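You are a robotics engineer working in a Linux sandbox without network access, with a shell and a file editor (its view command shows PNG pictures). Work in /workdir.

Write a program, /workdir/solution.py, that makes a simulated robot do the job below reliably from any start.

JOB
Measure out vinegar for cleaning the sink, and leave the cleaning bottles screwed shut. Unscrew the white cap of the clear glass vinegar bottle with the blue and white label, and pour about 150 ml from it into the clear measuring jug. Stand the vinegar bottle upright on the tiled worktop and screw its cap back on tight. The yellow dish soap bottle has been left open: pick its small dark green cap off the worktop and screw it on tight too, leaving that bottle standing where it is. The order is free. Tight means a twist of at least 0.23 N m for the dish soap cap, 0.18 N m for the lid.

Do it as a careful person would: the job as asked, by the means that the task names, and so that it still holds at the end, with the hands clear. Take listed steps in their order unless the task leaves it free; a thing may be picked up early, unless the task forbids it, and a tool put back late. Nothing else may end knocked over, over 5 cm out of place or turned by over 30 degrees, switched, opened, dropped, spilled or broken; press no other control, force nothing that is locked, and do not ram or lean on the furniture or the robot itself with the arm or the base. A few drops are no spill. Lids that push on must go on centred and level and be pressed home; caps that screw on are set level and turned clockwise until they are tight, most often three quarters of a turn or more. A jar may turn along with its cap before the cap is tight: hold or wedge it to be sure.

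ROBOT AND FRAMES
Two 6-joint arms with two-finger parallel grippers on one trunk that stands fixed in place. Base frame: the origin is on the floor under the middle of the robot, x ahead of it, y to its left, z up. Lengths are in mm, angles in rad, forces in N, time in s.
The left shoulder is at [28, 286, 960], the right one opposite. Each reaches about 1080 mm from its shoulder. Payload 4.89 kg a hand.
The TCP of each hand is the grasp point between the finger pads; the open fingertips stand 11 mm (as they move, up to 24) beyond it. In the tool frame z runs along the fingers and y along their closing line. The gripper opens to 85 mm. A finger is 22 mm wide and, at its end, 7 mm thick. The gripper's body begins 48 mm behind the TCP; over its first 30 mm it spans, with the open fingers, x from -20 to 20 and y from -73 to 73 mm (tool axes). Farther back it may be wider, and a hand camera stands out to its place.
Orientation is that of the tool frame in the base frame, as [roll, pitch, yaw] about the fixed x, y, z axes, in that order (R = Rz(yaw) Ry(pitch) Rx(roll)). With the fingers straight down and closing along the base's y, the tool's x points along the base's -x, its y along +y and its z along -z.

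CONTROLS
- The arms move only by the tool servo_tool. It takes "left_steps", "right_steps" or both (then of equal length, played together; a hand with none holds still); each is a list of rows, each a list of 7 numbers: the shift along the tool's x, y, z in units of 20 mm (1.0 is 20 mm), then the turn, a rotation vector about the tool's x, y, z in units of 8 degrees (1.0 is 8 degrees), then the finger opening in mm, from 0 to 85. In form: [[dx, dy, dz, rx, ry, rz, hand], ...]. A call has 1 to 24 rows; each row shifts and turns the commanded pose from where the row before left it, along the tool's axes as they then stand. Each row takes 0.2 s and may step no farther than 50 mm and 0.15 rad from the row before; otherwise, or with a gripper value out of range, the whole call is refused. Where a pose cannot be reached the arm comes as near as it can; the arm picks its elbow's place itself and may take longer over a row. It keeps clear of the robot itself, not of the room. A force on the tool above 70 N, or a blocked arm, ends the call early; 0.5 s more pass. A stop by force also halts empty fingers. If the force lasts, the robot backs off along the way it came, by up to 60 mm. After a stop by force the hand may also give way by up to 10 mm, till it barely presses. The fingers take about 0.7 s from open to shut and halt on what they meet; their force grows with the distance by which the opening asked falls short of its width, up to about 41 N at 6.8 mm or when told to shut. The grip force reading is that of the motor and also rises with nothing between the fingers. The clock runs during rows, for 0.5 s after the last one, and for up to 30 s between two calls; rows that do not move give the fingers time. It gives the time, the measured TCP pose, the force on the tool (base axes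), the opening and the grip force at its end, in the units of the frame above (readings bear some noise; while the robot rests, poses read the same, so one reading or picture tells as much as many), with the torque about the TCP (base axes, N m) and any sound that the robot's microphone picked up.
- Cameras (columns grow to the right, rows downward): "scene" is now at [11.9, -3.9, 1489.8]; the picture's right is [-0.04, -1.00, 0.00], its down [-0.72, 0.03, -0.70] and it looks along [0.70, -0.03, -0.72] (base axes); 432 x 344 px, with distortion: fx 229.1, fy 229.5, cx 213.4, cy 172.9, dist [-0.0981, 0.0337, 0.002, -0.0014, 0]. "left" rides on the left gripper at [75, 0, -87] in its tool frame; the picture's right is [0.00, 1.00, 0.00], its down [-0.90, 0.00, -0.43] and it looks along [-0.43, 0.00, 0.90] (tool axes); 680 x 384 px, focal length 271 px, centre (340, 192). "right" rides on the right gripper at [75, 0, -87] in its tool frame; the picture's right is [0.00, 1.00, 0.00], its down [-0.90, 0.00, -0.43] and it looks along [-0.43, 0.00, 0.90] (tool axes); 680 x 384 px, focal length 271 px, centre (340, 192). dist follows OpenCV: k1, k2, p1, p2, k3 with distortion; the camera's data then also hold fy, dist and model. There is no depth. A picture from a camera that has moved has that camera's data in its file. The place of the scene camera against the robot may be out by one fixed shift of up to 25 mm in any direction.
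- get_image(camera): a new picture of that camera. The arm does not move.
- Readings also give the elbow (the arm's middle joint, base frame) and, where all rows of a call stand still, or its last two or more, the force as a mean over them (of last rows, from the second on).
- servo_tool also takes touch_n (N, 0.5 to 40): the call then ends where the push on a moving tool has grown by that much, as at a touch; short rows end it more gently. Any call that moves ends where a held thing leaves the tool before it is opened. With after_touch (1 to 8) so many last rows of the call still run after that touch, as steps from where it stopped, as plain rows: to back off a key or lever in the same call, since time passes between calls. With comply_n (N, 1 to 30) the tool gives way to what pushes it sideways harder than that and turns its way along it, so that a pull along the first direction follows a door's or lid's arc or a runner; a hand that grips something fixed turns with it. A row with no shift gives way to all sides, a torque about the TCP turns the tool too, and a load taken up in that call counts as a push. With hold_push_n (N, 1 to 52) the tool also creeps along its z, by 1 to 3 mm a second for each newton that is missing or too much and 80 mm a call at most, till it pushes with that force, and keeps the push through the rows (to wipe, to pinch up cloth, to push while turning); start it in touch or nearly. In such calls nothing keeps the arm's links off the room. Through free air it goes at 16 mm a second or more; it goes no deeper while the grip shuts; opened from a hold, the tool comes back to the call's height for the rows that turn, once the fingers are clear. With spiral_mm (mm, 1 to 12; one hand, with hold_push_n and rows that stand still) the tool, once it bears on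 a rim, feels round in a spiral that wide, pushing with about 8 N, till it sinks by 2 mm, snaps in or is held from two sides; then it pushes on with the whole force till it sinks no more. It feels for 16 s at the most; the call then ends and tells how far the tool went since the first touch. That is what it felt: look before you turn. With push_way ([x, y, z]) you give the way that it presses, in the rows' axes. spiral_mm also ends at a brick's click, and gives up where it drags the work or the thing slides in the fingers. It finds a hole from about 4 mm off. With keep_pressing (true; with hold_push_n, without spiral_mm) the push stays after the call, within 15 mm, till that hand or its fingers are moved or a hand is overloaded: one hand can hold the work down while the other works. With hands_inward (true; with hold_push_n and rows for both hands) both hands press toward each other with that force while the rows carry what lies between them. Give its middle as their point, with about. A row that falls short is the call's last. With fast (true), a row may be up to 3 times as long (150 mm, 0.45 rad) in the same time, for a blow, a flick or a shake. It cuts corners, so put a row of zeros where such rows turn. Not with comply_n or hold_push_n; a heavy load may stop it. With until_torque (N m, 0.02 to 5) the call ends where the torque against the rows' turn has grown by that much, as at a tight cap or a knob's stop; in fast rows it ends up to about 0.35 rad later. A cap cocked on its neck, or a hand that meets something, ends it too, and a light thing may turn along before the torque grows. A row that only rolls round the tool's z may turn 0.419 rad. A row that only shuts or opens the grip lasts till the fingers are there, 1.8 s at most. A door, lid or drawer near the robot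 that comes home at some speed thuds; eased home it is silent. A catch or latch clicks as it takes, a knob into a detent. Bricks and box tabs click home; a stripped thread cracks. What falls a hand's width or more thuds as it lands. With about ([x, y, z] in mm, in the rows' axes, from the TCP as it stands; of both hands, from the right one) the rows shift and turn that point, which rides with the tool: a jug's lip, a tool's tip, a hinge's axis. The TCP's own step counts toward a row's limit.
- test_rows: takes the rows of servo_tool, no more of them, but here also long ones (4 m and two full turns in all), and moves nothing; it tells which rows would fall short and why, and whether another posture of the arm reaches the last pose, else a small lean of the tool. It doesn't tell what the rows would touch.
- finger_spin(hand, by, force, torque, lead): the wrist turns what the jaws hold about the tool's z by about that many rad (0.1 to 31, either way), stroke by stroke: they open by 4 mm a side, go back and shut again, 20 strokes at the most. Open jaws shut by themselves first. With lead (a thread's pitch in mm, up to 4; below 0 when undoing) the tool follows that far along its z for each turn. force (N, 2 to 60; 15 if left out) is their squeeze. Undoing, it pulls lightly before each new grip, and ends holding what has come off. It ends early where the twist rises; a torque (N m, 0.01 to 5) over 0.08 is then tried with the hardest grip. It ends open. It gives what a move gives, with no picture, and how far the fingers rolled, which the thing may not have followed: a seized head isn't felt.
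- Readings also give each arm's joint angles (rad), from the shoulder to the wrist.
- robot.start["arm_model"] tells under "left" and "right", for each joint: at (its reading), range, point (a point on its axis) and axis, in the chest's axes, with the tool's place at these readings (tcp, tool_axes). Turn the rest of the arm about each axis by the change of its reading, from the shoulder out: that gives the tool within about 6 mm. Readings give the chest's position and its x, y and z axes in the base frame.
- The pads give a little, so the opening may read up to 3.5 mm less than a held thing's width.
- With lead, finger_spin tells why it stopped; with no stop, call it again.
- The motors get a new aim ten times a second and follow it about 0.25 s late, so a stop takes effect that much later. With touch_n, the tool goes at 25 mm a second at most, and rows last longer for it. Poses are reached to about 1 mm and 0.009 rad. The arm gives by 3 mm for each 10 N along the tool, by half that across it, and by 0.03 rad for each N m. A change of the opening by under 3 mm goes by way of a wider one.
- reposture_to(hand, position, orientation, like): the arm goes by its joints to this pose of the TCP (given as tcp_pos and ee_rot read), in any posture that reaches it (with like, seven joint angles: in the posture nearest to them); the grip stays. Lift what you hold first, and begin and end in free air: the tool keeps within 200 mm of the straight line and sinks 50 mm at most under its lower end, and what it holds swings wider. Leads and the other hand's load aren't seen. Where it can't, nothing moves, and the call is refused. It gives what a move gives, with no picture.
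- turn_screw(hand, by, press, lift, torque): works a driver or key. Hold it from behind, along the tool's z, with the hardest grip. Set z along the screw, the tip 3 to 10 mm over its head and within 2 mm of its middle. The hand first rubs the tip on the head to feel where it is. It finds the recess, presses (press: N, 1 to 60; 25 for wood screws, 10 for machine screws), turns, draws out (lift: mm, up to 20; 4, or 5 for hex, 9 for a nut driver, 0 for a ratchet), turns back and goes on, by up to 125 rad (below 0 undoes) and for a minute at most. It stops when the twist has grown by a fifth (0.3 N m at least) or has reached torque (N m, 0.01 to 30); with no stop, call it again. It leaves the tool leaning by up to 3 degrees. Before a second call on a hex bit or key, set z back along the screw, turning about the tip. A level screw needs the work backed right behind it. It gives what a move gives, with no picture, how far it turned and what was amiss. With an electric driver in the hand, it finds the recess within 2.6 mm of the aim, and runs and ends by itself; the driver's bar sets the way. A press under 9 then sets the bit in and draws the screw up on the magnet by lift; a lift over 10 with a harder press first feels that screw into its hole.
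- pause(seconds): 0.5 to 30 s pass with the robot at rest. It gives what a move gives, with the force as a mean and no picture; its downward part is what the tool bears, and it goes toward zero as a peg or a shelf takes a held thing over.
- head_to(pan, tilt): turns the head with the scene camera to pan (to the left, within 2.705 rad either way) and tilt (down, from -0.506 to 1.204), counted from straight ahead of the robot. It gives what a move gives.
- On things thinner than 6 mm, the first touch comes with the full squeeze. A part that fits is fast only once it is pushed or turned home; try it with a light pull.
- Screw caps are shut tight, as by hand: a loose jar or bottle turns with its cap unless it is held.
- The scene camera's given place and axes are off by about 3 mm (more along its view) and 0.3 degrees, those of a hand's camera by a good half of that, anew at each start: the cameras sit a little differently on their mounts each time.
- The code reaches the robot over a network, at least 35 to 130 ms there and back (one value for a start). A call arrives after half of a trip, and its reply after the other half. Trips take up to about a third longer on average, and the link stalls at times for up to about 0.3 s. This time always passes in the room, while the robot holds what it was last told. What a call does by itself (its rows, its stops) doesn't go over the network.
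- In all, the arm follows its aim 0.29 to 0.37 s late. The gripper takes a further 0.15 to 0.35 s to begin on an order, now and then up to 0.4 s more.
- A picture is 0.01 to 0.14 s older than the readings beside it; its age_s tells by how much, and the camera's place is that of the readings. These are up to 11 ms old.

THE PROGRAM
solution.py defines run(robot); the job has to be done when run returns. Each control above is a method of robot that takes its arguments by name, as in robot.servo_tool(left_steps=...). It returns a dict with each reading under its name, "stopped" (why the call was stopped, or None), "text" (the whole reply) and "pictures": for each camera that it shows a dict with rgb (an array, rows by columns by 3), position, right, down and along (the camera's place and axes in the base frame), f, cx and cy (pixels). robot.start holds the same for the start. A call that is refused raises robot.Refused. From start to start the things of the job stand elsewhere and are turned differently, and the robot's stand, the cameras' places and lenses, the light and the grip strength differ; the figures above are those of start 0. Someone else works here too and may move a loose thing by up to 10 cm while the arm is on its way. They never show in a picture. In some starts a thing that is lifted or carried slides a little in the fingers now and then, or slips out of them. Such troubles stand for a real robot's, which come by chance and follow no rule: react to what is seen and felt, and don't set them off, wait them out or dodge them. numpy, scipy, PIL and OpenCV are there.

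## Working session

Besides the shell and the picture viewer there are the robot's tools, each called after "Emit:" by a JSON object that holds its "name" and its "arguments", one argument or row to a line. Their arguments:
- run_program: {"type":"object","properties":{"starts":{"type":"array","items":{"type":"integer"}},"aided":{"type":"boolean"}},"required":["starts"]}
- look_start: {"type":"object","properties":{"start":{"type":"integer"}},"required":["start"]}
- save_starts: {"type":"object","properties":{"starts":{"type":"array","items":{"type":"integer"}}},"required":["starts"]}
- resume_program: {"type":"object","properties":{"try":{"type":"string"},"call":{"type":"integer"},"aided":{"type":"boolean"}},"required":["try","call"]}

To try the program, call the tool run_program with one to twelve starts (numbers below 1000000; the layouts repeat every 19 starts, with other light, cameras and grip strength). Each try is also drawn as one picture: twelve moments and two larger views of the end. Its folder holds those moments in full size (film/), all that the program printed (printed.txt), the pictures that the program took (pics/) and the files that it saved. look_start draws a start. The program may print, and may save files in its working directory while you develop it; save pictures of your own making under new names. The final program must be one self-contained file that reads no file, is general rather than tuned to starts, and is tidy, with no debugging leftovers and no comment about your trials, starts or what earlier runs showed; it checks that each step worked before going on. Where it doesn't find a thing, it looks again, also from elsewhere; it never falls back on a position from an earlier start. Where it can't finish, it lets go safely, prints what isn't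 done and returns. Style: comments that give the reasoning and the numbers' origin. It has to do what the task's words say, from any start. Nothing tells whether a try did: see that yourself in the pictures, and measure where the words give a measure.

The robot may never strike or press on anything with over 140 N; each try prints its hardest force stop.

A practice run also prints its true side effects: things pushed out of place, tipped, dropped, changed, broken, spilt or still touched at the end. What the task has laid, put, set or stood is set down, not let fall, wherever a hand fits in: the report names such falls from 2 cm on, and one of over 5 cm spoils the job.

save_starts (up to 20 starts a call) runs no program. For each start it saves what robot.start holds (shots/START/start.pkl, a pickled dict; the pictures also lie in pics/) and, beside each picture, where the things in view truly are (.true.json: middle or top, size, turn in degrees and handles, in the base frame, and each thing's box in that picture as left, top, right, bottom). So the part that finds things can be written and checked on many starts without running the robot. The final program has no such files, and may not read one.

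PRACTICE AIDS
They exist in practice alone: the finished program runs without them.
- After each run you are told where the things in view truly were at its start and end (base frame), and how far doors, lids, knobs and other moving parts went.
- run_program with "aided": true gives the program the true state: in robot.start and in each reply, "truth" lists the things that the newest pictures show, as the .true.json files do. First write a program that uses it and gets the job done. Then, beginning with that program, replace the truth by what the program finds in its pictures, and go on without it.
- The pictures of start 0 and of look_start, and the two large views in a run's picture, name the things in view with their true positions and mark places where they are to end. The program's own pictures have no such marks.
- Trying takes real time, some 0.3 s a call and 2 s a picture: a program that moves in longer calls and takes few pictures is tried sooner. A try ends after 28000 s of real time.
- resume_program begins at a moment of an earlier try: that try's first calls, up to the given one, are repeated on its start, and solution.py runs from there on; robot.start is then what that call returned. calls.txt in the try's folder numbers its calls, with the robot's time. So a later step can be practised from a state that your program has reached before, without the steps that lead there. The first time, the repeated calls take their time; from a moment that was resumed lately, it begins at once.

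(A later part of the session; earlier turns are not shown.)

```bash
cd /workdir; cat dev/p3.py
```

```text
# ---------------------------------------------------------------------------- driving the robot

class Hands:
    """The robot's controls in terms of poses in the base frame."""

    def __init__(self, robot):
        self.robot = robot
        self.reading = dict(robot.start)
        self.opening = {"left": 85.0, "right": 85.0}
        # Rows go on from the commanded pose, not from the measured one, so it is kept here.
        self.aim = {hand: self.pose(hand) for hand in self.opening}

    def call(self, control, **arguments):
        reply = getattr(self.robot, control)(**arguments)
        self.reading.update(reply)
        return reply

    def pose(self, hand):
        return (np.array(self.reading[hand + "_tcp_pos"], float),
                Rotation.from_euler("xyz", self.reading[hand + "_ee_rot"]).as_matrix())

    def width(self, hand):
        return self.reading[hand + "_grip_width"]

    def roll(self, hand):
        return self.reading[hand + "_joint angles"][-1]

    def weigh(self, hand, seconds):
        """The weight that the hand bears, in N; its noise is about 0.14 / sqrt(seconds)."""
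        return -self.call("pause", seconds=seconds)[hand + "_mean force"][2]

    def follow(self, hand, poses, **options):
        """Go through poses, one a row. Returns why the robot stopped early, or None."""
        for first in range(0, len(poses), 24):
            rows, (point, axes) = [], self.aim[hand]
            for next_point, next_axes in poses[first:first + 24]:
                shift = axes.T @ (next_point - point) / 20.0
                swing = rotvec(axes.T @ next_axes) / math.radians(8.0)
                rows.append([*shift.tolist(), *swing.tolist(), self.opening[hand]])
                point, axes = next_point, next_axes
            stopped = self.call("servo_tool", **{hand + "_steps": rows}, **options)["stopped"]
            self.aim[hand] = self.pose(hand) if stopped or "hold_push_n" in options else (point, axes)
            if stopped:
                return stopped
        return None

    def line(self, hand, pose, step=35.0, turn=0.13, **options):
        """Go straight to a pose; two rows at rest let the arm, 0.3 s late, catch up."""
        return self.follow(hand, between(self.aim[hand], pose, step, turn) + [pose] * 2, **options)

    def centre(self, hand, pose):
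        """Work off the joints' play of about 1 mm by the measured pose."""
        for _ in range(4):
            point, axes = self.pose(hand)
            miss, swing = pose[0] - point, rotvec(pose[1] @ axes.T)
            if math.hypot(miss[0], miss[1]) < 0.6 and np.linalg.norm(swing) < 0.01:
                break
            aim = self.aim[hand]
            self.line(hand, (aim[0] + 0.7 * miss, rot(0.7 * swing) @ aim[1]))

    def grip(self, hand, opening):
        self.opening[hand] = float(opening)
        self.follow(hand, [self.aim[hand]])
        self.follow(hand, [self.aim[hand]])
        return self.width(hand)

    def spin(self, hand, **arguments):
        stopped = self.call("finger_spin", hand=hand, **arguments)["stopped"]
        self.aim[hand] = self.pose(hand)
        return stopped or ""

    def reposture(self, hand, pose):
        self.call("reposture_to", hand=hand, position=pose[0].tolist(), like=solve_arm(hand, pose)[0],
                  orientation=Rotation.from_matrix(pose[1]).as_euler("xyz").tolist())
        self.aim[hand] = self.pose(hand)


# ---------------------------------------------------------------------------- planning

GRIP_HEIGHT = 82.0      # both bottles are straight here, and the wrist clears the worktop
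STAND_OFF = 110.0       # the bottle hand comes down this far short of a bottle and looks again
CAP_OPENING = 55.0      # leaves 11 mm or more on either side of a cap
HOVER = 60.0            # at this height the cap hand and its cap pass over another cap
OVER_ALL = 290.0        # at this height the cap hand is clear of all that stands there
STEEPEST = 102.0        # degrees of tilt; by then the bottle would be nearly empty
SAFE_GAP, AMPLE_GAP = 8.0, 35.0
BARE_DEPTH = 250.0      # the crockery begins this far behind the worktop's front edge
# Where the crockery, the kettle and the tall things at the back are, measured from pictures, as
# (distance from the front edge, height, length from the left end).
CLUTTER = ((275, 70, 2000), (300, 250, 270), (480, 290, 2000))
CUPBOARD_DEPTH, CUPBOARD_Z = 365.0, 1435.0   # the wall cupboard's handles and underside


def skimming_height(axes):
    """The TCP's height at which nearly shut fingertips, 24 mm beyond it and 22 mm wide, clear the worktop."""
    return 24 * abs(axes[2, 2]) + 11 * abs(axes[2, 0]) + 1.5


class Room:
    """What stands where, and which ways are free."""

    def __init__(self, hands):
        self.hands = hands
        self.front = self.left_end = None     # x of the worktop's front edge, y of its left end
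        self.places = {}                      # thing -> (x, y), for things that stand on the worktop
        self.handle = None                    # the azimuth of the jug's handle, once seen
        self.load = {"left": None, "right": None}   # balls round what a hand carries, in its frame

    def posts(self, without=()):
        posts = [(*place, radius, TOP + height) for thing, place in self.places.items()
                 if thing not in without for radius, height in thing.hull]
        if JUG in self.places and JUG not in without:
            # The handle stands out to 105 mm from the jug's axis and the spout, opposite, to 74.
            # As long as the handle is unseen, it may be on any side.
            sides = np.arange(12) * math.pi / 6 if self.handle is None else [self.handle]
            posts += [(*(self.places[JUG] + out * heading(a)[:2]), radius, TOP + height)
                      for a in sides for out, radius, height in ((83, 22, 135), (-54, 20, 145))]
        return posts

    def balls(self, hand, pose=None, opening=None):
        """Balls round an arm and its load, as it stands now unless a pose is given."""
        pose = self.hands.aim[hand] if pose is None else pose
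        balls = arm_balls(hand, pose, self.hands.width(hand) if opening is None else opening)
        if balls is None or self.load[hand] is None:
            return balls
        return np.vstack([balls, placed(self.load[hand], pose)])

    def gap(self, hand, poses, without=(), opening=None, alone=False, shy=False):
        """The least clearance of an arm over some poses; minus infinity if one is out of reach.

        If alone, the other arm does not count. If shy, the places of the clutter do.
        """
        balls = [self.balls(hand, pose, opening) for pose in poses]
        if any(b is None for b in balls):
            return -math.inf
        balls = np.vstack(balls)
        gap = gap_to_posts(balls, self.posts(without))
        other = None if alone else self.balls(OTHER[hand])
        if other is not None:
            gap = min(gap, gap_between(balls, other))
        if self.front is not None:
            x, y, z, radius = balls.T
            boxes = [[self.left_end - y], [self.front + CUPBOARD_DEPTH - x, CUPBOARD_Z - z]]
            boxes += [[self.front + depth - x, z - TOP - height, self.left_end - length - y]
                      for depth, height, length in CLUTTER if shy]
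            gap = min(gap, np.min([np.linalg.norm(np.maximum(box, 0), axis=0) - radius for box in boxes]))
        return gap

    def route(self, hand, goal, without=(), alone=False):
        """Rows' poses to a goal: up, across and down, as low as is amply clear, else the clearest."""
        start = self.hands.aim[hand]
        shy = self.gap(hand, [start, goal], without, alone=alone, shy=True) > SAFE_GAP
        ends = self.gap(hand, [start, goal], without, alone=alone, shy=shy)
        best_gap, best = -math.inf, None
        low, high = sorted((start[0][2], goal[0][2]))
        levels = [(start[0][2], goal[0][2]), (high, high), (low, low)]
        levels += [(z, z) for z in (1120.0, 1200.0, 1260.0, 1320.0) if z > low]
        if not shy:      # one end lies among the crockery, so the way across has to be high
            levels = [level for level in levels if min(level) >= min(high, TOP + OVER_ALL)]
        for back in (0.0, 120.0, 240.0):
            for level in levels:
                a, b = ((np.array([*pose[0][:2], z]), pose[1]) for pose, z in zip((start, goal), level))
                middle = (a[0] + b[0]) / 2 - [back, 0, 0]
                halfway = middle, a[1] @ rot(rotvec(a[1].T @ b[1]) / 2)
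                # The cap hand may have to roll the long way round, to stay in its joint's range.
                for via in [halfway] + [(middle, rot(UP * math.pi) @ halfway[1])] * (hand == CAP_HAND):
                    poses = []
                    for leg in ((start, a), (a, via), (via, b), (b, goal)):
                        poses += between(*leg, 35.0, 0.13) + [leg[1]] * (leg[1] is not via)
                    gap = self.gap(hand, poses, without, alone=alone, shy=shy)
                    if gap > best_gap:
                        best_gap, best = gap, poses
                    if gap > -math.inf and gap >= min(AMPLE_GAP, ends - 3):
                        return poses
        if best is None or best_gap < min(SAFE_GAP, ends - 3):
            raise NoWay(f"no clear way for the {hand} arm")
        return best

    def bare_spots(self, near):
        """Spots on the worktop's front strip, where no crockery is; the nearest first."""
        return sorted((np.array([self.front + depth, y]) for depth in np.arange(90.0, BARE_DEPTH - 50, 35.0)
                       for y in np.arange(-200.0, self.left_end - 230, 35.0)), key=lambda spot: apart(spot, near))

    def waiting_poses(self, balls):
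        """Poses of the cap hand clear of some balls. A cap is best held just over the worktop,
        where it comes to no harm if it slips out."""
        points = [above((self.front + depth, self.left_end - aside), height) for depth in (150, 70, -60, -160)
                  for aside in (240, 340) for height in (320, 390, 460)]
        if self.load[CAP_HAND] is not None:
            points = [above(spot, HOVER) for spot in self.bare_spots(self.hands.aim[CAP_HAND][0])[::3]] + points
        poses = []
        for pose in (rolled_down(point, 0.0) for point in points):
            gap = self.gap(CAP_HAND, [pose], shy=True)
            if gap > SAFE_GAP:
                poses.append((min(gap + 20, gap_between(self.balls(CAP_HAND, pose), balls), 50.0), pose))
        return [pose for gap, pose in sorted(poses, key=lambda p: -p[0]) if gap > SAFE_GAP]

    def lookouts(self, place, radius, height):
        """Poses of the cap hand that face a thing, those with the freest sight of it first."""
        target = above(place, height / 2)
        points = np.array([above(place, z) + radius * heading(a) for z in (0, height) for a in range(6)])
        hiding = np.vstack([self.balls(BOTTLE_HAND)] + [
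            chain(above(spot, 30), above(spot, thing.height - 50), thing.width / 2, 4)
            for thing, spot in self.places.items() if thing in (VINEGAR, SOAP) and apart(spot, place) > 30])
        poses = []
        for yaw in np.arange(-2.4, 1.0, 0.3):
            for lean in (0.35, 0.65, 0.95):
                for distance in (260.0, 340.0):
                    axes = down_axes(yaw, lean)
                    pose = target - distance * axes[:, 2], axes
                    if self.gap(CAP_HAND, [pose], shy=True) > AMPLE_GAP:
                        merit = -hidden(pose[0] + axes @ CAMERA_IN_TOOL, points, hiding).mean()
                        poses.append((merit - 0.1 * lean - distance / 2000, pose))
        return [pose for _, pose in sorted(poses, key=lambda p: -p[0])]

    @staticmethod
    def way_in(place, azimuth, dip):
        """The bottle hand's poses over its stand-off, at it, and round a bottle."""
        grasp = above(place, GRIP_HEIGHT), side_axes(azimuth, dip)
        stand_off = shifted(grasp, -STAND_OFF * heading(azimuth) + 20 * UP)
        return shifted(stand_off, 200 * UP - 30 * heading(azimuth)), stand_off, grasp

    def way_in_poses(self, place, azimuth, dip):
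        over, stand_off, grasp = self.way_in(place, azimuth, dip)
        return [over] + between(over, stand_off, 70, 1) + between(stand_off, grasp, 40, 1)

    def side_grasps(self, bottle, without=()):
        """(merit, gap, azimuth, dip) of the free ways to a bottle, the best first."""
        ways = []
        for dip in (0.2, 0.05):         # nearly level, the arm reaches 30 mm farther
            for azimuth in np.arange(-0.5, 1.75, 0.1):
                poses = self.way_in_poses(self.places[bottle], azimuth, dip)
                gap = self.gap(BOTTLE_HAND, poses, (bottle, *without), 85.0, alone=True)
                if gap > SAFE_GAP:
                    ways.append((min(gap, 50.0) - 15 * abs(azimuth - 0.5) + 30 * dip, gap, azimuth, dip))
        return sorted(ways, reverse=True)

    def way_down(self, place, cap, lean=0.0):
        """(gap, axes) for the cap hand to go straight down to the worktop, rolled as little as may be."""
        ways = []
        for roll in np.linspace(-2.6, 2.6, 17):
            axes = rolled_down(above(place, 0), roll)[1] @ rot([0.0, lean, 0.0])
            poses = [(above(place, z), axes) for z in np.linspace(skimming_height(axes), OVER_ALL, 6)]
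            gap, shy_gap = (min(AMPLE_GAP, self.gap(CAP_HAND, poses, (cap,), CAP_OPENING, shy=shy))
                            for shy in (False, True))
            ways.append((gap + shy_gap / 4 - abs(roll), gap, axes))
        return max(ways, key=lambda way: way[0])[1:]

    def cap_place(self, cap, lean, keep_free, for_turning):
        """(place, axes) to lay the held cap down at: the nearest spot with a hand's room all round."""
        posts = self.posts(without=(cap,)) + [(*place, VINEGAR.width / 2) for place in keep_free]
        best_gap, best = SAFE_GAP, None
        for spot in self.bare_spots(self.hands.aim[CAP_HAND][0]):
            gap = min([(apart(spot, post) - post[2] - 45.0) / 2 for post in posts] + [AMPLE_GAP])
            if gap > best_gap and not (for_turning and self.turning_yaw(spot, cap) is None):
                ways = [self.way_down(spot, cap, some) for some in dict.fromkeys((lean, 0.0))]
                gap = min([gap] + [way[0] for way in ways])
                if gap > best_gap:
                    best_gap, best = gap, (spot, ways[0][1])
        if best is None:
            raise NoWay(f"there is no room to lay the {cap.name} down")
        return best

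    @staticmethod
    def quarter_turn(place, yaw, heights):
        """The cap hand's poses that tip a cap by 90 degrees about its middle, which is at the
        first of the heights before and at the second after.

        The hand leans from 50 degrees with its camera up to 40 with it down. On the way the cap
        is lifted by 10 mm, so that its corners clear the worktop.
        """
        axes = [down_axes(yaw, lean) for lean in np.radians(np.linspace(-50, 40, 14))]
        middle = sum(end[2] * (height - skimming_height(end)) for end, height in zip((axes[0], axes[-1]), heights))
        poses = [(above(place, z) - a @ middle, a) for z, a in zip(np.linspace(*heights, len(axes)), axes)]
        return poses[:1] + [shifted(pose, 10 * UP) for pose in poses] + poses[-1:]

    def turning_yaw(self, place, cap):
        """A yaw at which the cap hand can turn a cap over at a place, or None."""
        if place[0] > self.front + 60:
            for yaw in sorted(np.arange(-3.0, 3.1, 0.25), key=abs):
                poses = self.quarter_turn(place, yaw, (cap.width / 2,) * 2)[::3]
                poses += [shifted(poses[end], rise * UP) for end in (0, -1) for rise in (100, 200)]
                if self.gap(CAP_HAND, poses, (cap,), CAP_OPENING, shy=True) > 20:
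                    return yaw
        return None

    def cap_hand_gap(self, bottle, place):
        """The cap hand's clearance while it looks at and turns the cap of a bottle at a place."""
        poses = [rolled_down(above(place, bottle.height + rise), roll)
                 for rise in (10.0, 70.0) for roll in (-2.4, -0.8, 0.8, 2.4)]
        return self.gap(CAP_HAND, poses, (bottle,), 50.0, alone=True)

    def later_ways(self):
        """For the soap bottle and each loose cap, the ways to it as (worth in mm of room, balls)."""
        choices = []
        if SOAP in self.places:
            # Far round to the left, the wrist comes near its singular posture.
            choices.append([(gap - 40 * max(0.0, azimuth - 1.0), BOTTLE_HAND, 85.0,
                             self.way_in_poses(self.places[SOAP], azimuth, dip))
                            for _, gap, azimuth, dip in self.side_grasps(SOAP, without=(VINEGAR,))])
        for cap in {WHITE_CAP, GREEN_CAP} & self.places.keys():
            ways = [[rolled_down(above(self.places[cap], 25), roll)] for roll in (-2.4, -0.8, 0.8, 2.4)]
            choices.append([(0.0, CAP_HAND, CAP_OPENING, poses) for poses in ways
                            if self.gap(CAP_HAND, poses, (cap, VINEGAR), CAP_OPENING, alone=True) > SAFE_GAP])
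        return [[(worth + max(0.0, AMPLE_GAP - max(way[0] for way in ways)),
                  np.vstack([arm_balls(hand, pose, opening) for pose in poses]))
                 for worth, hand, opening, poses in ways] for ways in choices if ways]

    def vinegar_place(self, near, dip):
        """(place, azimuth) to stand the vinegar bottle at, as near to a given place as may be.

        Both hands have to get at it there, and it must leave a way to each later target free.
        """
        later_ways, others = self.later_ways(), self.posts(without=(VINEGAR,))
        best_gap, best = SAFE_GAP, None
        for spot in [near] * bool(near[0] > self.front + 70) + self.bare_spots(near):
            hull = [(*spot, radius, TOP + height) for radius, height in VINEGAR.hull]
            # 90 mm round its axis leave room for a gripper at it or at its neighbour.
            gap = min([apart(spot, post) - post[2] - 90.0 for post in others] + [AMPLE_GAP])
            for ways in later_ways:
                if gap > best_gap:
                    gap = min(gap, max(min(worth, gap_to_posts(balls, hull) - 10) for worth, balls in ways))
            if gap > best_gap:
                gap = min(gap, self.cap_hand_gap(VINEGAR, spot))
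            for azimuth in (0.5, 0.7, 0.3, 0.9, 0.1, 1.1, -0.1):
                if gap > best_gap:
                    poses = self.way_in_poses(spot, azimuth, dip)
                    poses.append(shifted(poses[-1], 130 * UP))
                    own = min(gap, self.gap(BOTTLE_HAND, poses, (VINEGAR,), 85.0, alone=True))
                    if own > best_gap:
                        best_gap, best = own, (spot, azimuth)
        if best is None:
            raise NoWay("no free place for the vinegar bottle")
        return best

    @staticmethod
    def pouring_pose(jug, azimuth, side, tilt, mouth, upright):
        """The bottle hand's pose with the bottle tilted toward the jug (side 1: to the right).

        mouth is the bottle's mouth and upright its axes when standing, both in the tool's frame.
        Level, the mouth is 42 mm over the rim, which the body (33 mm) then clears, and 15 mm
        short of the jug's axis, as the stream falls forward. Less tilted, it is higher, so that
        the bottle's foot stays over the rim.
        """
        lean = max(0.0, math.cos(tilt))
        axes = rot(heading(azimuth) * side * tilt) @ rot(UP * azimuth) @ upright.T
        back = side * heading(azimuth + math.pi / 2) * (15 + 130 * lean ** 3)
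        return above(jug, JUG.height + 42 + 215 * lean) + back - axes @ mouth, axes

    def pouring_way(self, mouth, upright):
        """(azimuth, side) with the most room for the whole tilt."""
        ways = []
        for side in (1, -1):
            for azimuth in np.arange(-0.6, 1.3, 0.15):
                poses = [self.pouring_pose(self.places[JUG], azimuth, side, tilt, mouth, upright)
                         for tilt in np.linspace(0, math.radians(STEEPEST), 9)]
                gap = min(self.gap(BOTTLE_HAND, poses, (JUG,), alone=True),
                          self.gap(BOTTLE_HAND, poses, alone=True) + 45)
                # The bottle's foot stays over the worktop's bare front part.
                foot = poses[-1][0] + poses[-1][1] @ (mouth - VINEGAR.height * upright[:, 2])
                deep = max(0.0, foot[0] - self.front - BARE_DEPTH)
                if gap > 20:
                    ways.append((min(gap, 50.0) - 10 * abs(azimuth - 0.2) + 5 * side - deep / 5, azimuth, side))
        if not ways:
            raise NoWay("no room to pour into the jug")
        return max(ways)[1:]
```

```bash
cd /workdir; sed -n 1,330p dev/p4.py
```

```text
# ---------------------------------------------------------------------------- keeping track

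MOVED = 15.0            # sightings of a thing that stands still differ by up to 10 mm


class Eyes:
    """Takes pictures and keeps the room's places up to date."""

    def __init__(self, hands, room):
        self.hands, self.room = hands, room
        self.mount_error = {"left": np.zeros(3), "right": np.zeros(3)}    # in the tool's frame

    def view(self, hand, masked=True, picture=None):
        picture = picture or self.hands.call("get_image", camera=hand)["pictures"][hand]
        pose, balls = self.hands.pose(hand), [np.zeros((0, 4))]
        if masked:
            fingers = gripper_balls(self.hands.width(hand))
            balls += [placed(b, pose) for b in (fingers[fingers[:, 2] > -70], self.room.load[hand]) if b is not None]
            balls += [b for b in [self.room.balls(OTHER[hand])] if b is not None]
        return View(picture, np.vstack(balls), pose[1] @ self.mount_error[hand])

    def locate(self, thing, views, anywhere=False, refine=True):
        """Seek a thing, near its last place if it has one, and note where it is. Tells if it was seen."""
        room = self.room
        last = room.places.get(thing)
        low, high = np.array([room.front, -650.0]), np.array([room.front + 450, room.left_end])
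        if last is not None and not anywhere:      # someone may have moved it by 100 mm
            low, high = np.maximum(low, last - 125), np.minimum(high, last + 125)
        feet = lattice(low, high, 4.0)
        for other, place in room.places.items():
            if other is not thing:
                feet = feet[np.linalg.norm(feet[:, :2] - place, axis=1) > (thing.width + other.width) / 2 - 10]
        best, place = best_among(views, thing.outline, feet)
        stayed = last is not None and apart(place, last) < MOVED
        # A match where the thing last stood needs less proof, and one elsewhere needs more, unless
        # that place is seen to be empty.
        doubt = 0.75 if stayed else 1.0 if last is None or in_sight(views, thing, last) else 1.25
        if best < doubt * thing.sure or not (stayed or in_sight(views, thing, place)):
            return False
        if refine or not stayed:
            room.places[thing] = place
        if thing is JUG and (room.handle is None or not stayed):
            room.handle = find_handle(views, place)
        return True

    def nothing_moved(self, views, without=()):
        """Update the places of whatever the views show elsewhere; tells if there was no such thing."""
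        before = dict(self.room.places)
        for thing in before:
            if thing not in without:
                self.locate(thing, views, refine=False)
        return all(self.room.places[thing] is place for thing, place in before.items())

    def fit_top(self, bottle, views):
        """(whether it is open, its axis as each view has it) from close views of a bottle's top."""
        for is_open, outline, least in ((True, bottle.open_top, 0.32), (False, bottle.shut_top, 0.22)):
            fits = [best_near([view], outline, self.room.places[bottle], 18.0, 1.0, is_open) for view in views]
            fits = [best_near([view], outline, place, 1.5, 0.25, is_open) for view, (_, place) in zip(views, fits)]
            if np.mean([best for best, _ in fits]) > least and apart(fits[0][1], fits[-1][1]) < 20:
                return is_open, [place for _, place in fits]
        raise Trouble(f"the top of the {bottle.name} is not to be seen")

    def upside_down(self, cap, view):
        return best_near([view], cap.hollow, self.room.places[cap], 1.0, 0.5, strict=True)[0] > 0.25

    def cap_reach(self, cap, view):
        """How far the held cap's lower edge lies beyond the TCP; it may have slid along the fingers."""
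        point, axes = self.hands.pose(CAP_HAND)
        reaches = np.arange(-2.0, 38.0, 0.5)
        merits = match([view], cap.gripped, point + np.outer(reaches, axes[:, 2]))
        if merits.max() < 0.2:
            raise Trouble(f"the {cap.name} does not sit straight in the fingers")
        return reaches[merits.argmax()]


# ---------------------------------------------------------------------------- the job

NEWTONS_PER_ML = 0.00987          # vinegar weighs 1.006 g a ml
WANTED_ML, TOLERANCE_ML = 150.0, 12.0
LOOK_RISE = 75.0                  # from this high over a mouth, a held cap does not hide it
WOUND_UP = 2.7                    # a roll near the joint's end, which leaves most of a turn


class Job:
    """The bottle hand holds a bottle from the side while the cap hand works on it from above.

    Each task starts from what is known to be done, so it can be taken up again after trouble.
    """

    def __init__(self, robot):
        self.robot = robot
        self.hands = Hands(robot)
        self.room = Room(self.hands)
        self.eyes = Eyes(self.hands, self.room)
        self.cap = self.bottle = None     # what the hands hold
        self.dip = 0.0                    # of the grasp on the bottle
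        self.taken_from = None            # where the vinegar bottle stood, while it is in the air
        self.not_tight = {SOAP}
        self.full_weight = None           # of the open vinegar bottle before pouring, N
        self.poured, self.tilt = 0.0, 0.0     # ml so far, and the steepest tilt so far in degrees

    # ------------------------------------------------------------------------ moving about

    def move(self, hand, pose, **options):
        """A straight move that must not meet anything."""
        stopped = self.hands.line(hand, pose, **options)
        if stopped:
            raise Trouble(f"the {hand} arm was stopped: {stopped}")

    def go(self, hand, goal, without=(), then=()):
        """Go round things to a goal. The bottle hand has right of way, also for the poses in then."""
        poses = self.room.route(hand, goal, without, alone=hand == BOTTLE_HAND)
        if hand == BOTTLE_HAND:
            self.make_room([*poses, *then])
        stopped = self.hands.follow(hand, poses + [goal])
        if stopped:
            raise Trouble(f"the {hand} arm was stopped: {stopped}")

    def go_to_first(self, poses):
        """Send the cap hand to the first of the poses that it can get to; tells if there was one."""
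        for pose in poses[:40]:
            try:
                self.go(CAP_HAND, pose)
                return True
            except NoWay:
                pass
        return False

    def make_room(self, poses, always=False):
        """Have the cap hand step aside from these poses of the bottle hand."""
        balls = [self.room.balls(BOTTLE_HAND, pose) for pose in poses]
        if any(b is None for b in balls):
            raise NoWay(f"the {BOTTLE_HAND} arm cannot reach there")
        balls = np.vstack(balls)
        if always or gap_between(balls, self.room.balls(CAP_HAND)) < AMPLE_GAP:
            if not self.go_to_first(self.room.waiting_poses(balls)):
                raise NoWay(f"the {CAP_HAND} arm cannot step aside")

    def step_aside(self):
        self.make_room([self.hands.aim[BOTTLE_HAND]], always=True)

    def rise(self, height):
        """Take the cap hand straight up to a height over the worktop."""
        point, axes = self.hands.aim[CAP_HAND]
        self.move(CAP_HAND, (above(point, height), axes), step=12)

    def resting_pose(self):
        """The bottle hand's pose high over the front edge, whence it sees most of the worktop."""
        return np.array([self.room.front - 50, -230.0, 1270.0]), side_axes(-0.1, 0.5)

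    # ------------------------------------------------------------------------ looking

    def survey(self):
        """Find the worktop and, in three views together, the things on it."""
        hands, room, eyes = self.hands, self.room, self.eyes
        at_start = [eyes.view(hand, picture=self.robot.start["pictures"][hand]) for hand in OTHER]
        # Both poses are near those of the start, and 180 mm higher than the tallest bottle.
        self.move(CAP_HAND, (np.array([420.0, 300.0, 1320.0]), down_axes(0.0, 0.3)))
        views = [eyes.view(CAP_HAND)]
        self.move(BOTTLE_HAND, (np.array([340.0, -250.0, 1320.0]), down_axes(0.0)))
        worktop = find_worktop(at_start + views) or find_worktop(views + [eyes.view(BOTTLE_HAND)])
        if worktop is None:
            raise Trouble("the worktop's edges are not to be seen")
        room.front, room.left_end = worktop
        hands.reposture(BOTTLE_HAND, self.resting_pose())
        self.move(BOTTLE_HAND, self.resting_pose())
        self.move(CAP_HAND, (np.array([room.front - 30, 60.0, 1300.0]), down_axes(0.0, 0.3)))
        views += [eyes.view(BOTTLE_HAND), eyes.view(CAP_HAND)]
        things = SOAP, VINEGAR, JUG, GREEN_CAP        # the plainest first: a place found is taken
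        for thing in things:
            eyes.locate(thing, views)
        for thing in things:
            if thing not in room.places or (thing is JUG and room.handle is None):
                self.search(thing, views)

    def search(self, thing, earlier_views=(), lost_at=None):
        """Look for a thing with the cap hand: from two sides where it last was, then all along
        the worktop. Tells if it was found."""
        room = self.room
        last = room.places.get(thing, lost_at)
        spots = [] if last is None else [last] * 2
        spots += [(room.front + 150, y) for y in np.arange(room.left_end - 280, -500, -280)]
        views, stood = list(earlier_views), []
        for spot in spots:
            if self.go_to_first([pose for pose in room.lookouts(spot, thing.width / 2, thing.height)
                                 if all(apart(pose[0], point) > 120 for point in stood)]):
                stood.append(self.hands.aim[CAP_HAND][0])
                views.append(self.eyes.view(CAP_HAND))
                self.eyes.nothing_moved(views[-1:], (thing, self.bottle))
                if any(self.eyes.locate(thing, views[-n:], anywhere=len(stood) > 1) for n in (3, 1)):
                    return True
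        return False

    def find(self, thing):
        if not self.search(thing):
            raise Trouble(f"the {thing.name} is not to be found standing on the worktop")

    def confirm(self, thing, view):
        """(whether the view shows the thing, whether all is still as the plan had it)."""
        planned = self.room.places[thing]
        seen = self.eyes.locate(thing, [view])
        calm = self.eyes.nothing_moved([view], (thing,))
        return seen, seen and calm and apart(planned, self.room.places[thing]) < MOVED

    def look_at_top(self, last_roll):
        """Find the held bottle's top exactly. Gives (whether it is open, the last view).

        The two views are half a turn apart: their mean is free of the error of the camera's
        mount, and their difference measures that error for later views.
        """
        views = []
        for roll in (last_roll - math.copysign(math.pi, last_roll), last_roll):
            point = above(self.room.places[self.bottle], self.bottle.height + LOOK_RISE)
            self.go(CAP_HAND, rolled_down(point, roll))
            views.append(self.eyes.view(CAP_HAND, masked=False))
        is_open, (first, second) = self.eyes.fit_top(self.bottle, views)
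        self.room.places[self.bottle] = (first + second) / 2
        error = np.array([*(first - second) / 2, 0.0])
        views[-1].eye += error
        self.eyes.mount_error[CAP_HAND] += self.hands.pose(CAP_HAND)[1].T @ error
        return is_open, views[-1]

    # ------------------------------------------------------------------------ the bottle hand

    def grips(self, hand, thing):
        """The pads give by up to 3.5 mm."""
        return -4.5 < self.hands.width(hand) - thing.width < 2.5

    def hold(self, bottle):
        """Grasp a standing bottle from the side, looking twice more on the way."""
        if self.bottle is bottle:
            return
        self.release()
        room = self.room
        seen = bottle in room.places
        for _ in range(5):
            if not seen:
                self.find(bottle)
            ways = room.side_grasps(bottle)
            if not ways:
                raise NoWay(f"there is no room to grasp the {bottle.name}")
            azimuth, self.dip = ways[0][2:]
            over, *lower = room.way_in(room.places[bottle], azimuth, self.dip)
            self.go(BOTTLE_HAND, over, then=lower)
            seen, as_planned = self.confirm(bottle, self.eyes.view(BOTTLE_HAND))
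            if not as_planned or not self.eyes.nothing_moved([self.eyes.view(CAP_HAND)], (bottle,)):
                continue
            self.move(BOTTLE_HAND, room.way_in(room.places[bottle], azimuth, self.dip)[1], step=25)
            seen, as_planned = self.confirm(bottle, self.eyes.view(BOTTLE_HAND))
            if as_planned:
                _, stand_off, grasp = room.way_in(room.places[bottle], azimuth, self.dip)
                poses = [stand_off] + between(stand_off, grasp, 10, 1) + [grasp] * 2
                self.bottle = bottle
                if self.hands.follow(BOTTLE_HAND, poses, touch_n=4):
                    raise Trouble(f"the hand met something on its way round the {bottle.name}")
                self.hands.grip(BOTTLE_HAND, 0)
                self.regrip()
                return
            self.move(BOTTLE_HAND, over)
        raise Trouble(f"the {bottle.name} is not where it was seen")

    def regrip(self):
        """Let the bottle settle flat on its foot between the fingers, and grip it again."""
        self.hands.grip(BOTTLE_HAND, self.bottle.width + 10)
        self.hands.grip(BOTTLE_HAND, 0)
        if not self.grips(BOTTLE_HAND, self.bottle):
            raise Trouble(f"the {self.bottle.name} is not in the hand")
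        self.room.places[self.bottle] = self.hands.pose(BOTTLE_HAND)[0][:2]

    def release(self):
        """Let go of the bottle, back off the way the hand came in, and rest."""
        if self.bottle is None:
            return
        self.set_down()
        self.hands.grip(BOTTLE_HAND, 85)
        point, axes = self.hands.pose(BOTTLE_HAND)
        over, stand_off, _ = self.room.way_in(point, math.atan2(axes[1, 2], axes[0, 2]), self.dip)
        self.make_room([stand_off, over])
        self.move(BOTTLE_HAND, stand_off, step=15)
        self.bottle = None
        self.move(BOTTLE_HAND, over)
        self.go(BOTTLE_HAND, self.resting_pose())
        self.eyes.nothing_moved([self.eyes.view(BOTTLE_HAND)])

    def lift(self):
        """Take the held vinegar bottle off the worktop."""
        up = side_axes(0.0, self.dip)[2]
        self.taken_from = self.room.places.pop(VINEGAR)
        self.room.load[BOTTLE_HAND] = np.vstack([
            chain(up * (low - GRIP_HEIGHT), up * (high - GRIP_HEIGHT), radius, n)
            for low, high, radius, n in ((25, 135, 35, 4), (170, 220, 21, 3))])
        self.move(BOTTLE_HAND, shifted(self.hands.aim[BOTTLE_HAND], 20 * UP), step=5)

    def set_down(self):
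        """Stand the vinegar bottle on the worktop, if it is in the air, and keep hold of it."""
        if self.taken_from is None:
            return
        place, azimuth = self.room.vinegar_place(self.taken_from, self.dip)
        standing = self.room.way_in(place, azimuth, self.dip)[2]
        self.go(BOTTLE_HAND, shifted(standing, 30 * UP))
        # 8 N are the bottle's weight and a little more.
        if not self.hands.line(BOTTLE_HAND, shifted(standing, -15 * UP), step=2, touch_n=8):
            raise Trouble("the vinegar bottle did not meet the worktop")
        self.taken_from = self.room.load[BOTTLE_HAND] = None
        self.room.places[VINEGAR] = place
        self.regrip()

    # ------------------------------------------------------------------------ pouring

    def measure_vinegar(self):
        if self.poured > WANTED_ML - TOLERANCE_ML:
            return
        hands, room = self.hands, self.room
        if JUG not in room.places:
            self.find(JUG)
        self.hold(VINEGAR)
        if room.cap_hand_gap(VINEGAR, room.places[VINEGAR]) < SAFE_GAP:
            self.lift()
            self.set_down()
        if self.cap is not WHITE_CAP:
            self.unscrew()
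        self.lay_down(keep_free=[room.vinegar_place(room.places[VINEGAR], self.dip)[0]])
        self.find(JUG)
        upright = side_axes(0.0, self.dip).T
        point, axes = hands.pose(BOTTLE_HAND)
        mouth = axes.T @ (above(room.places[VINEGAR], VINEGAR.height) - point)
        self.lift()
        self.weigh(30)
```

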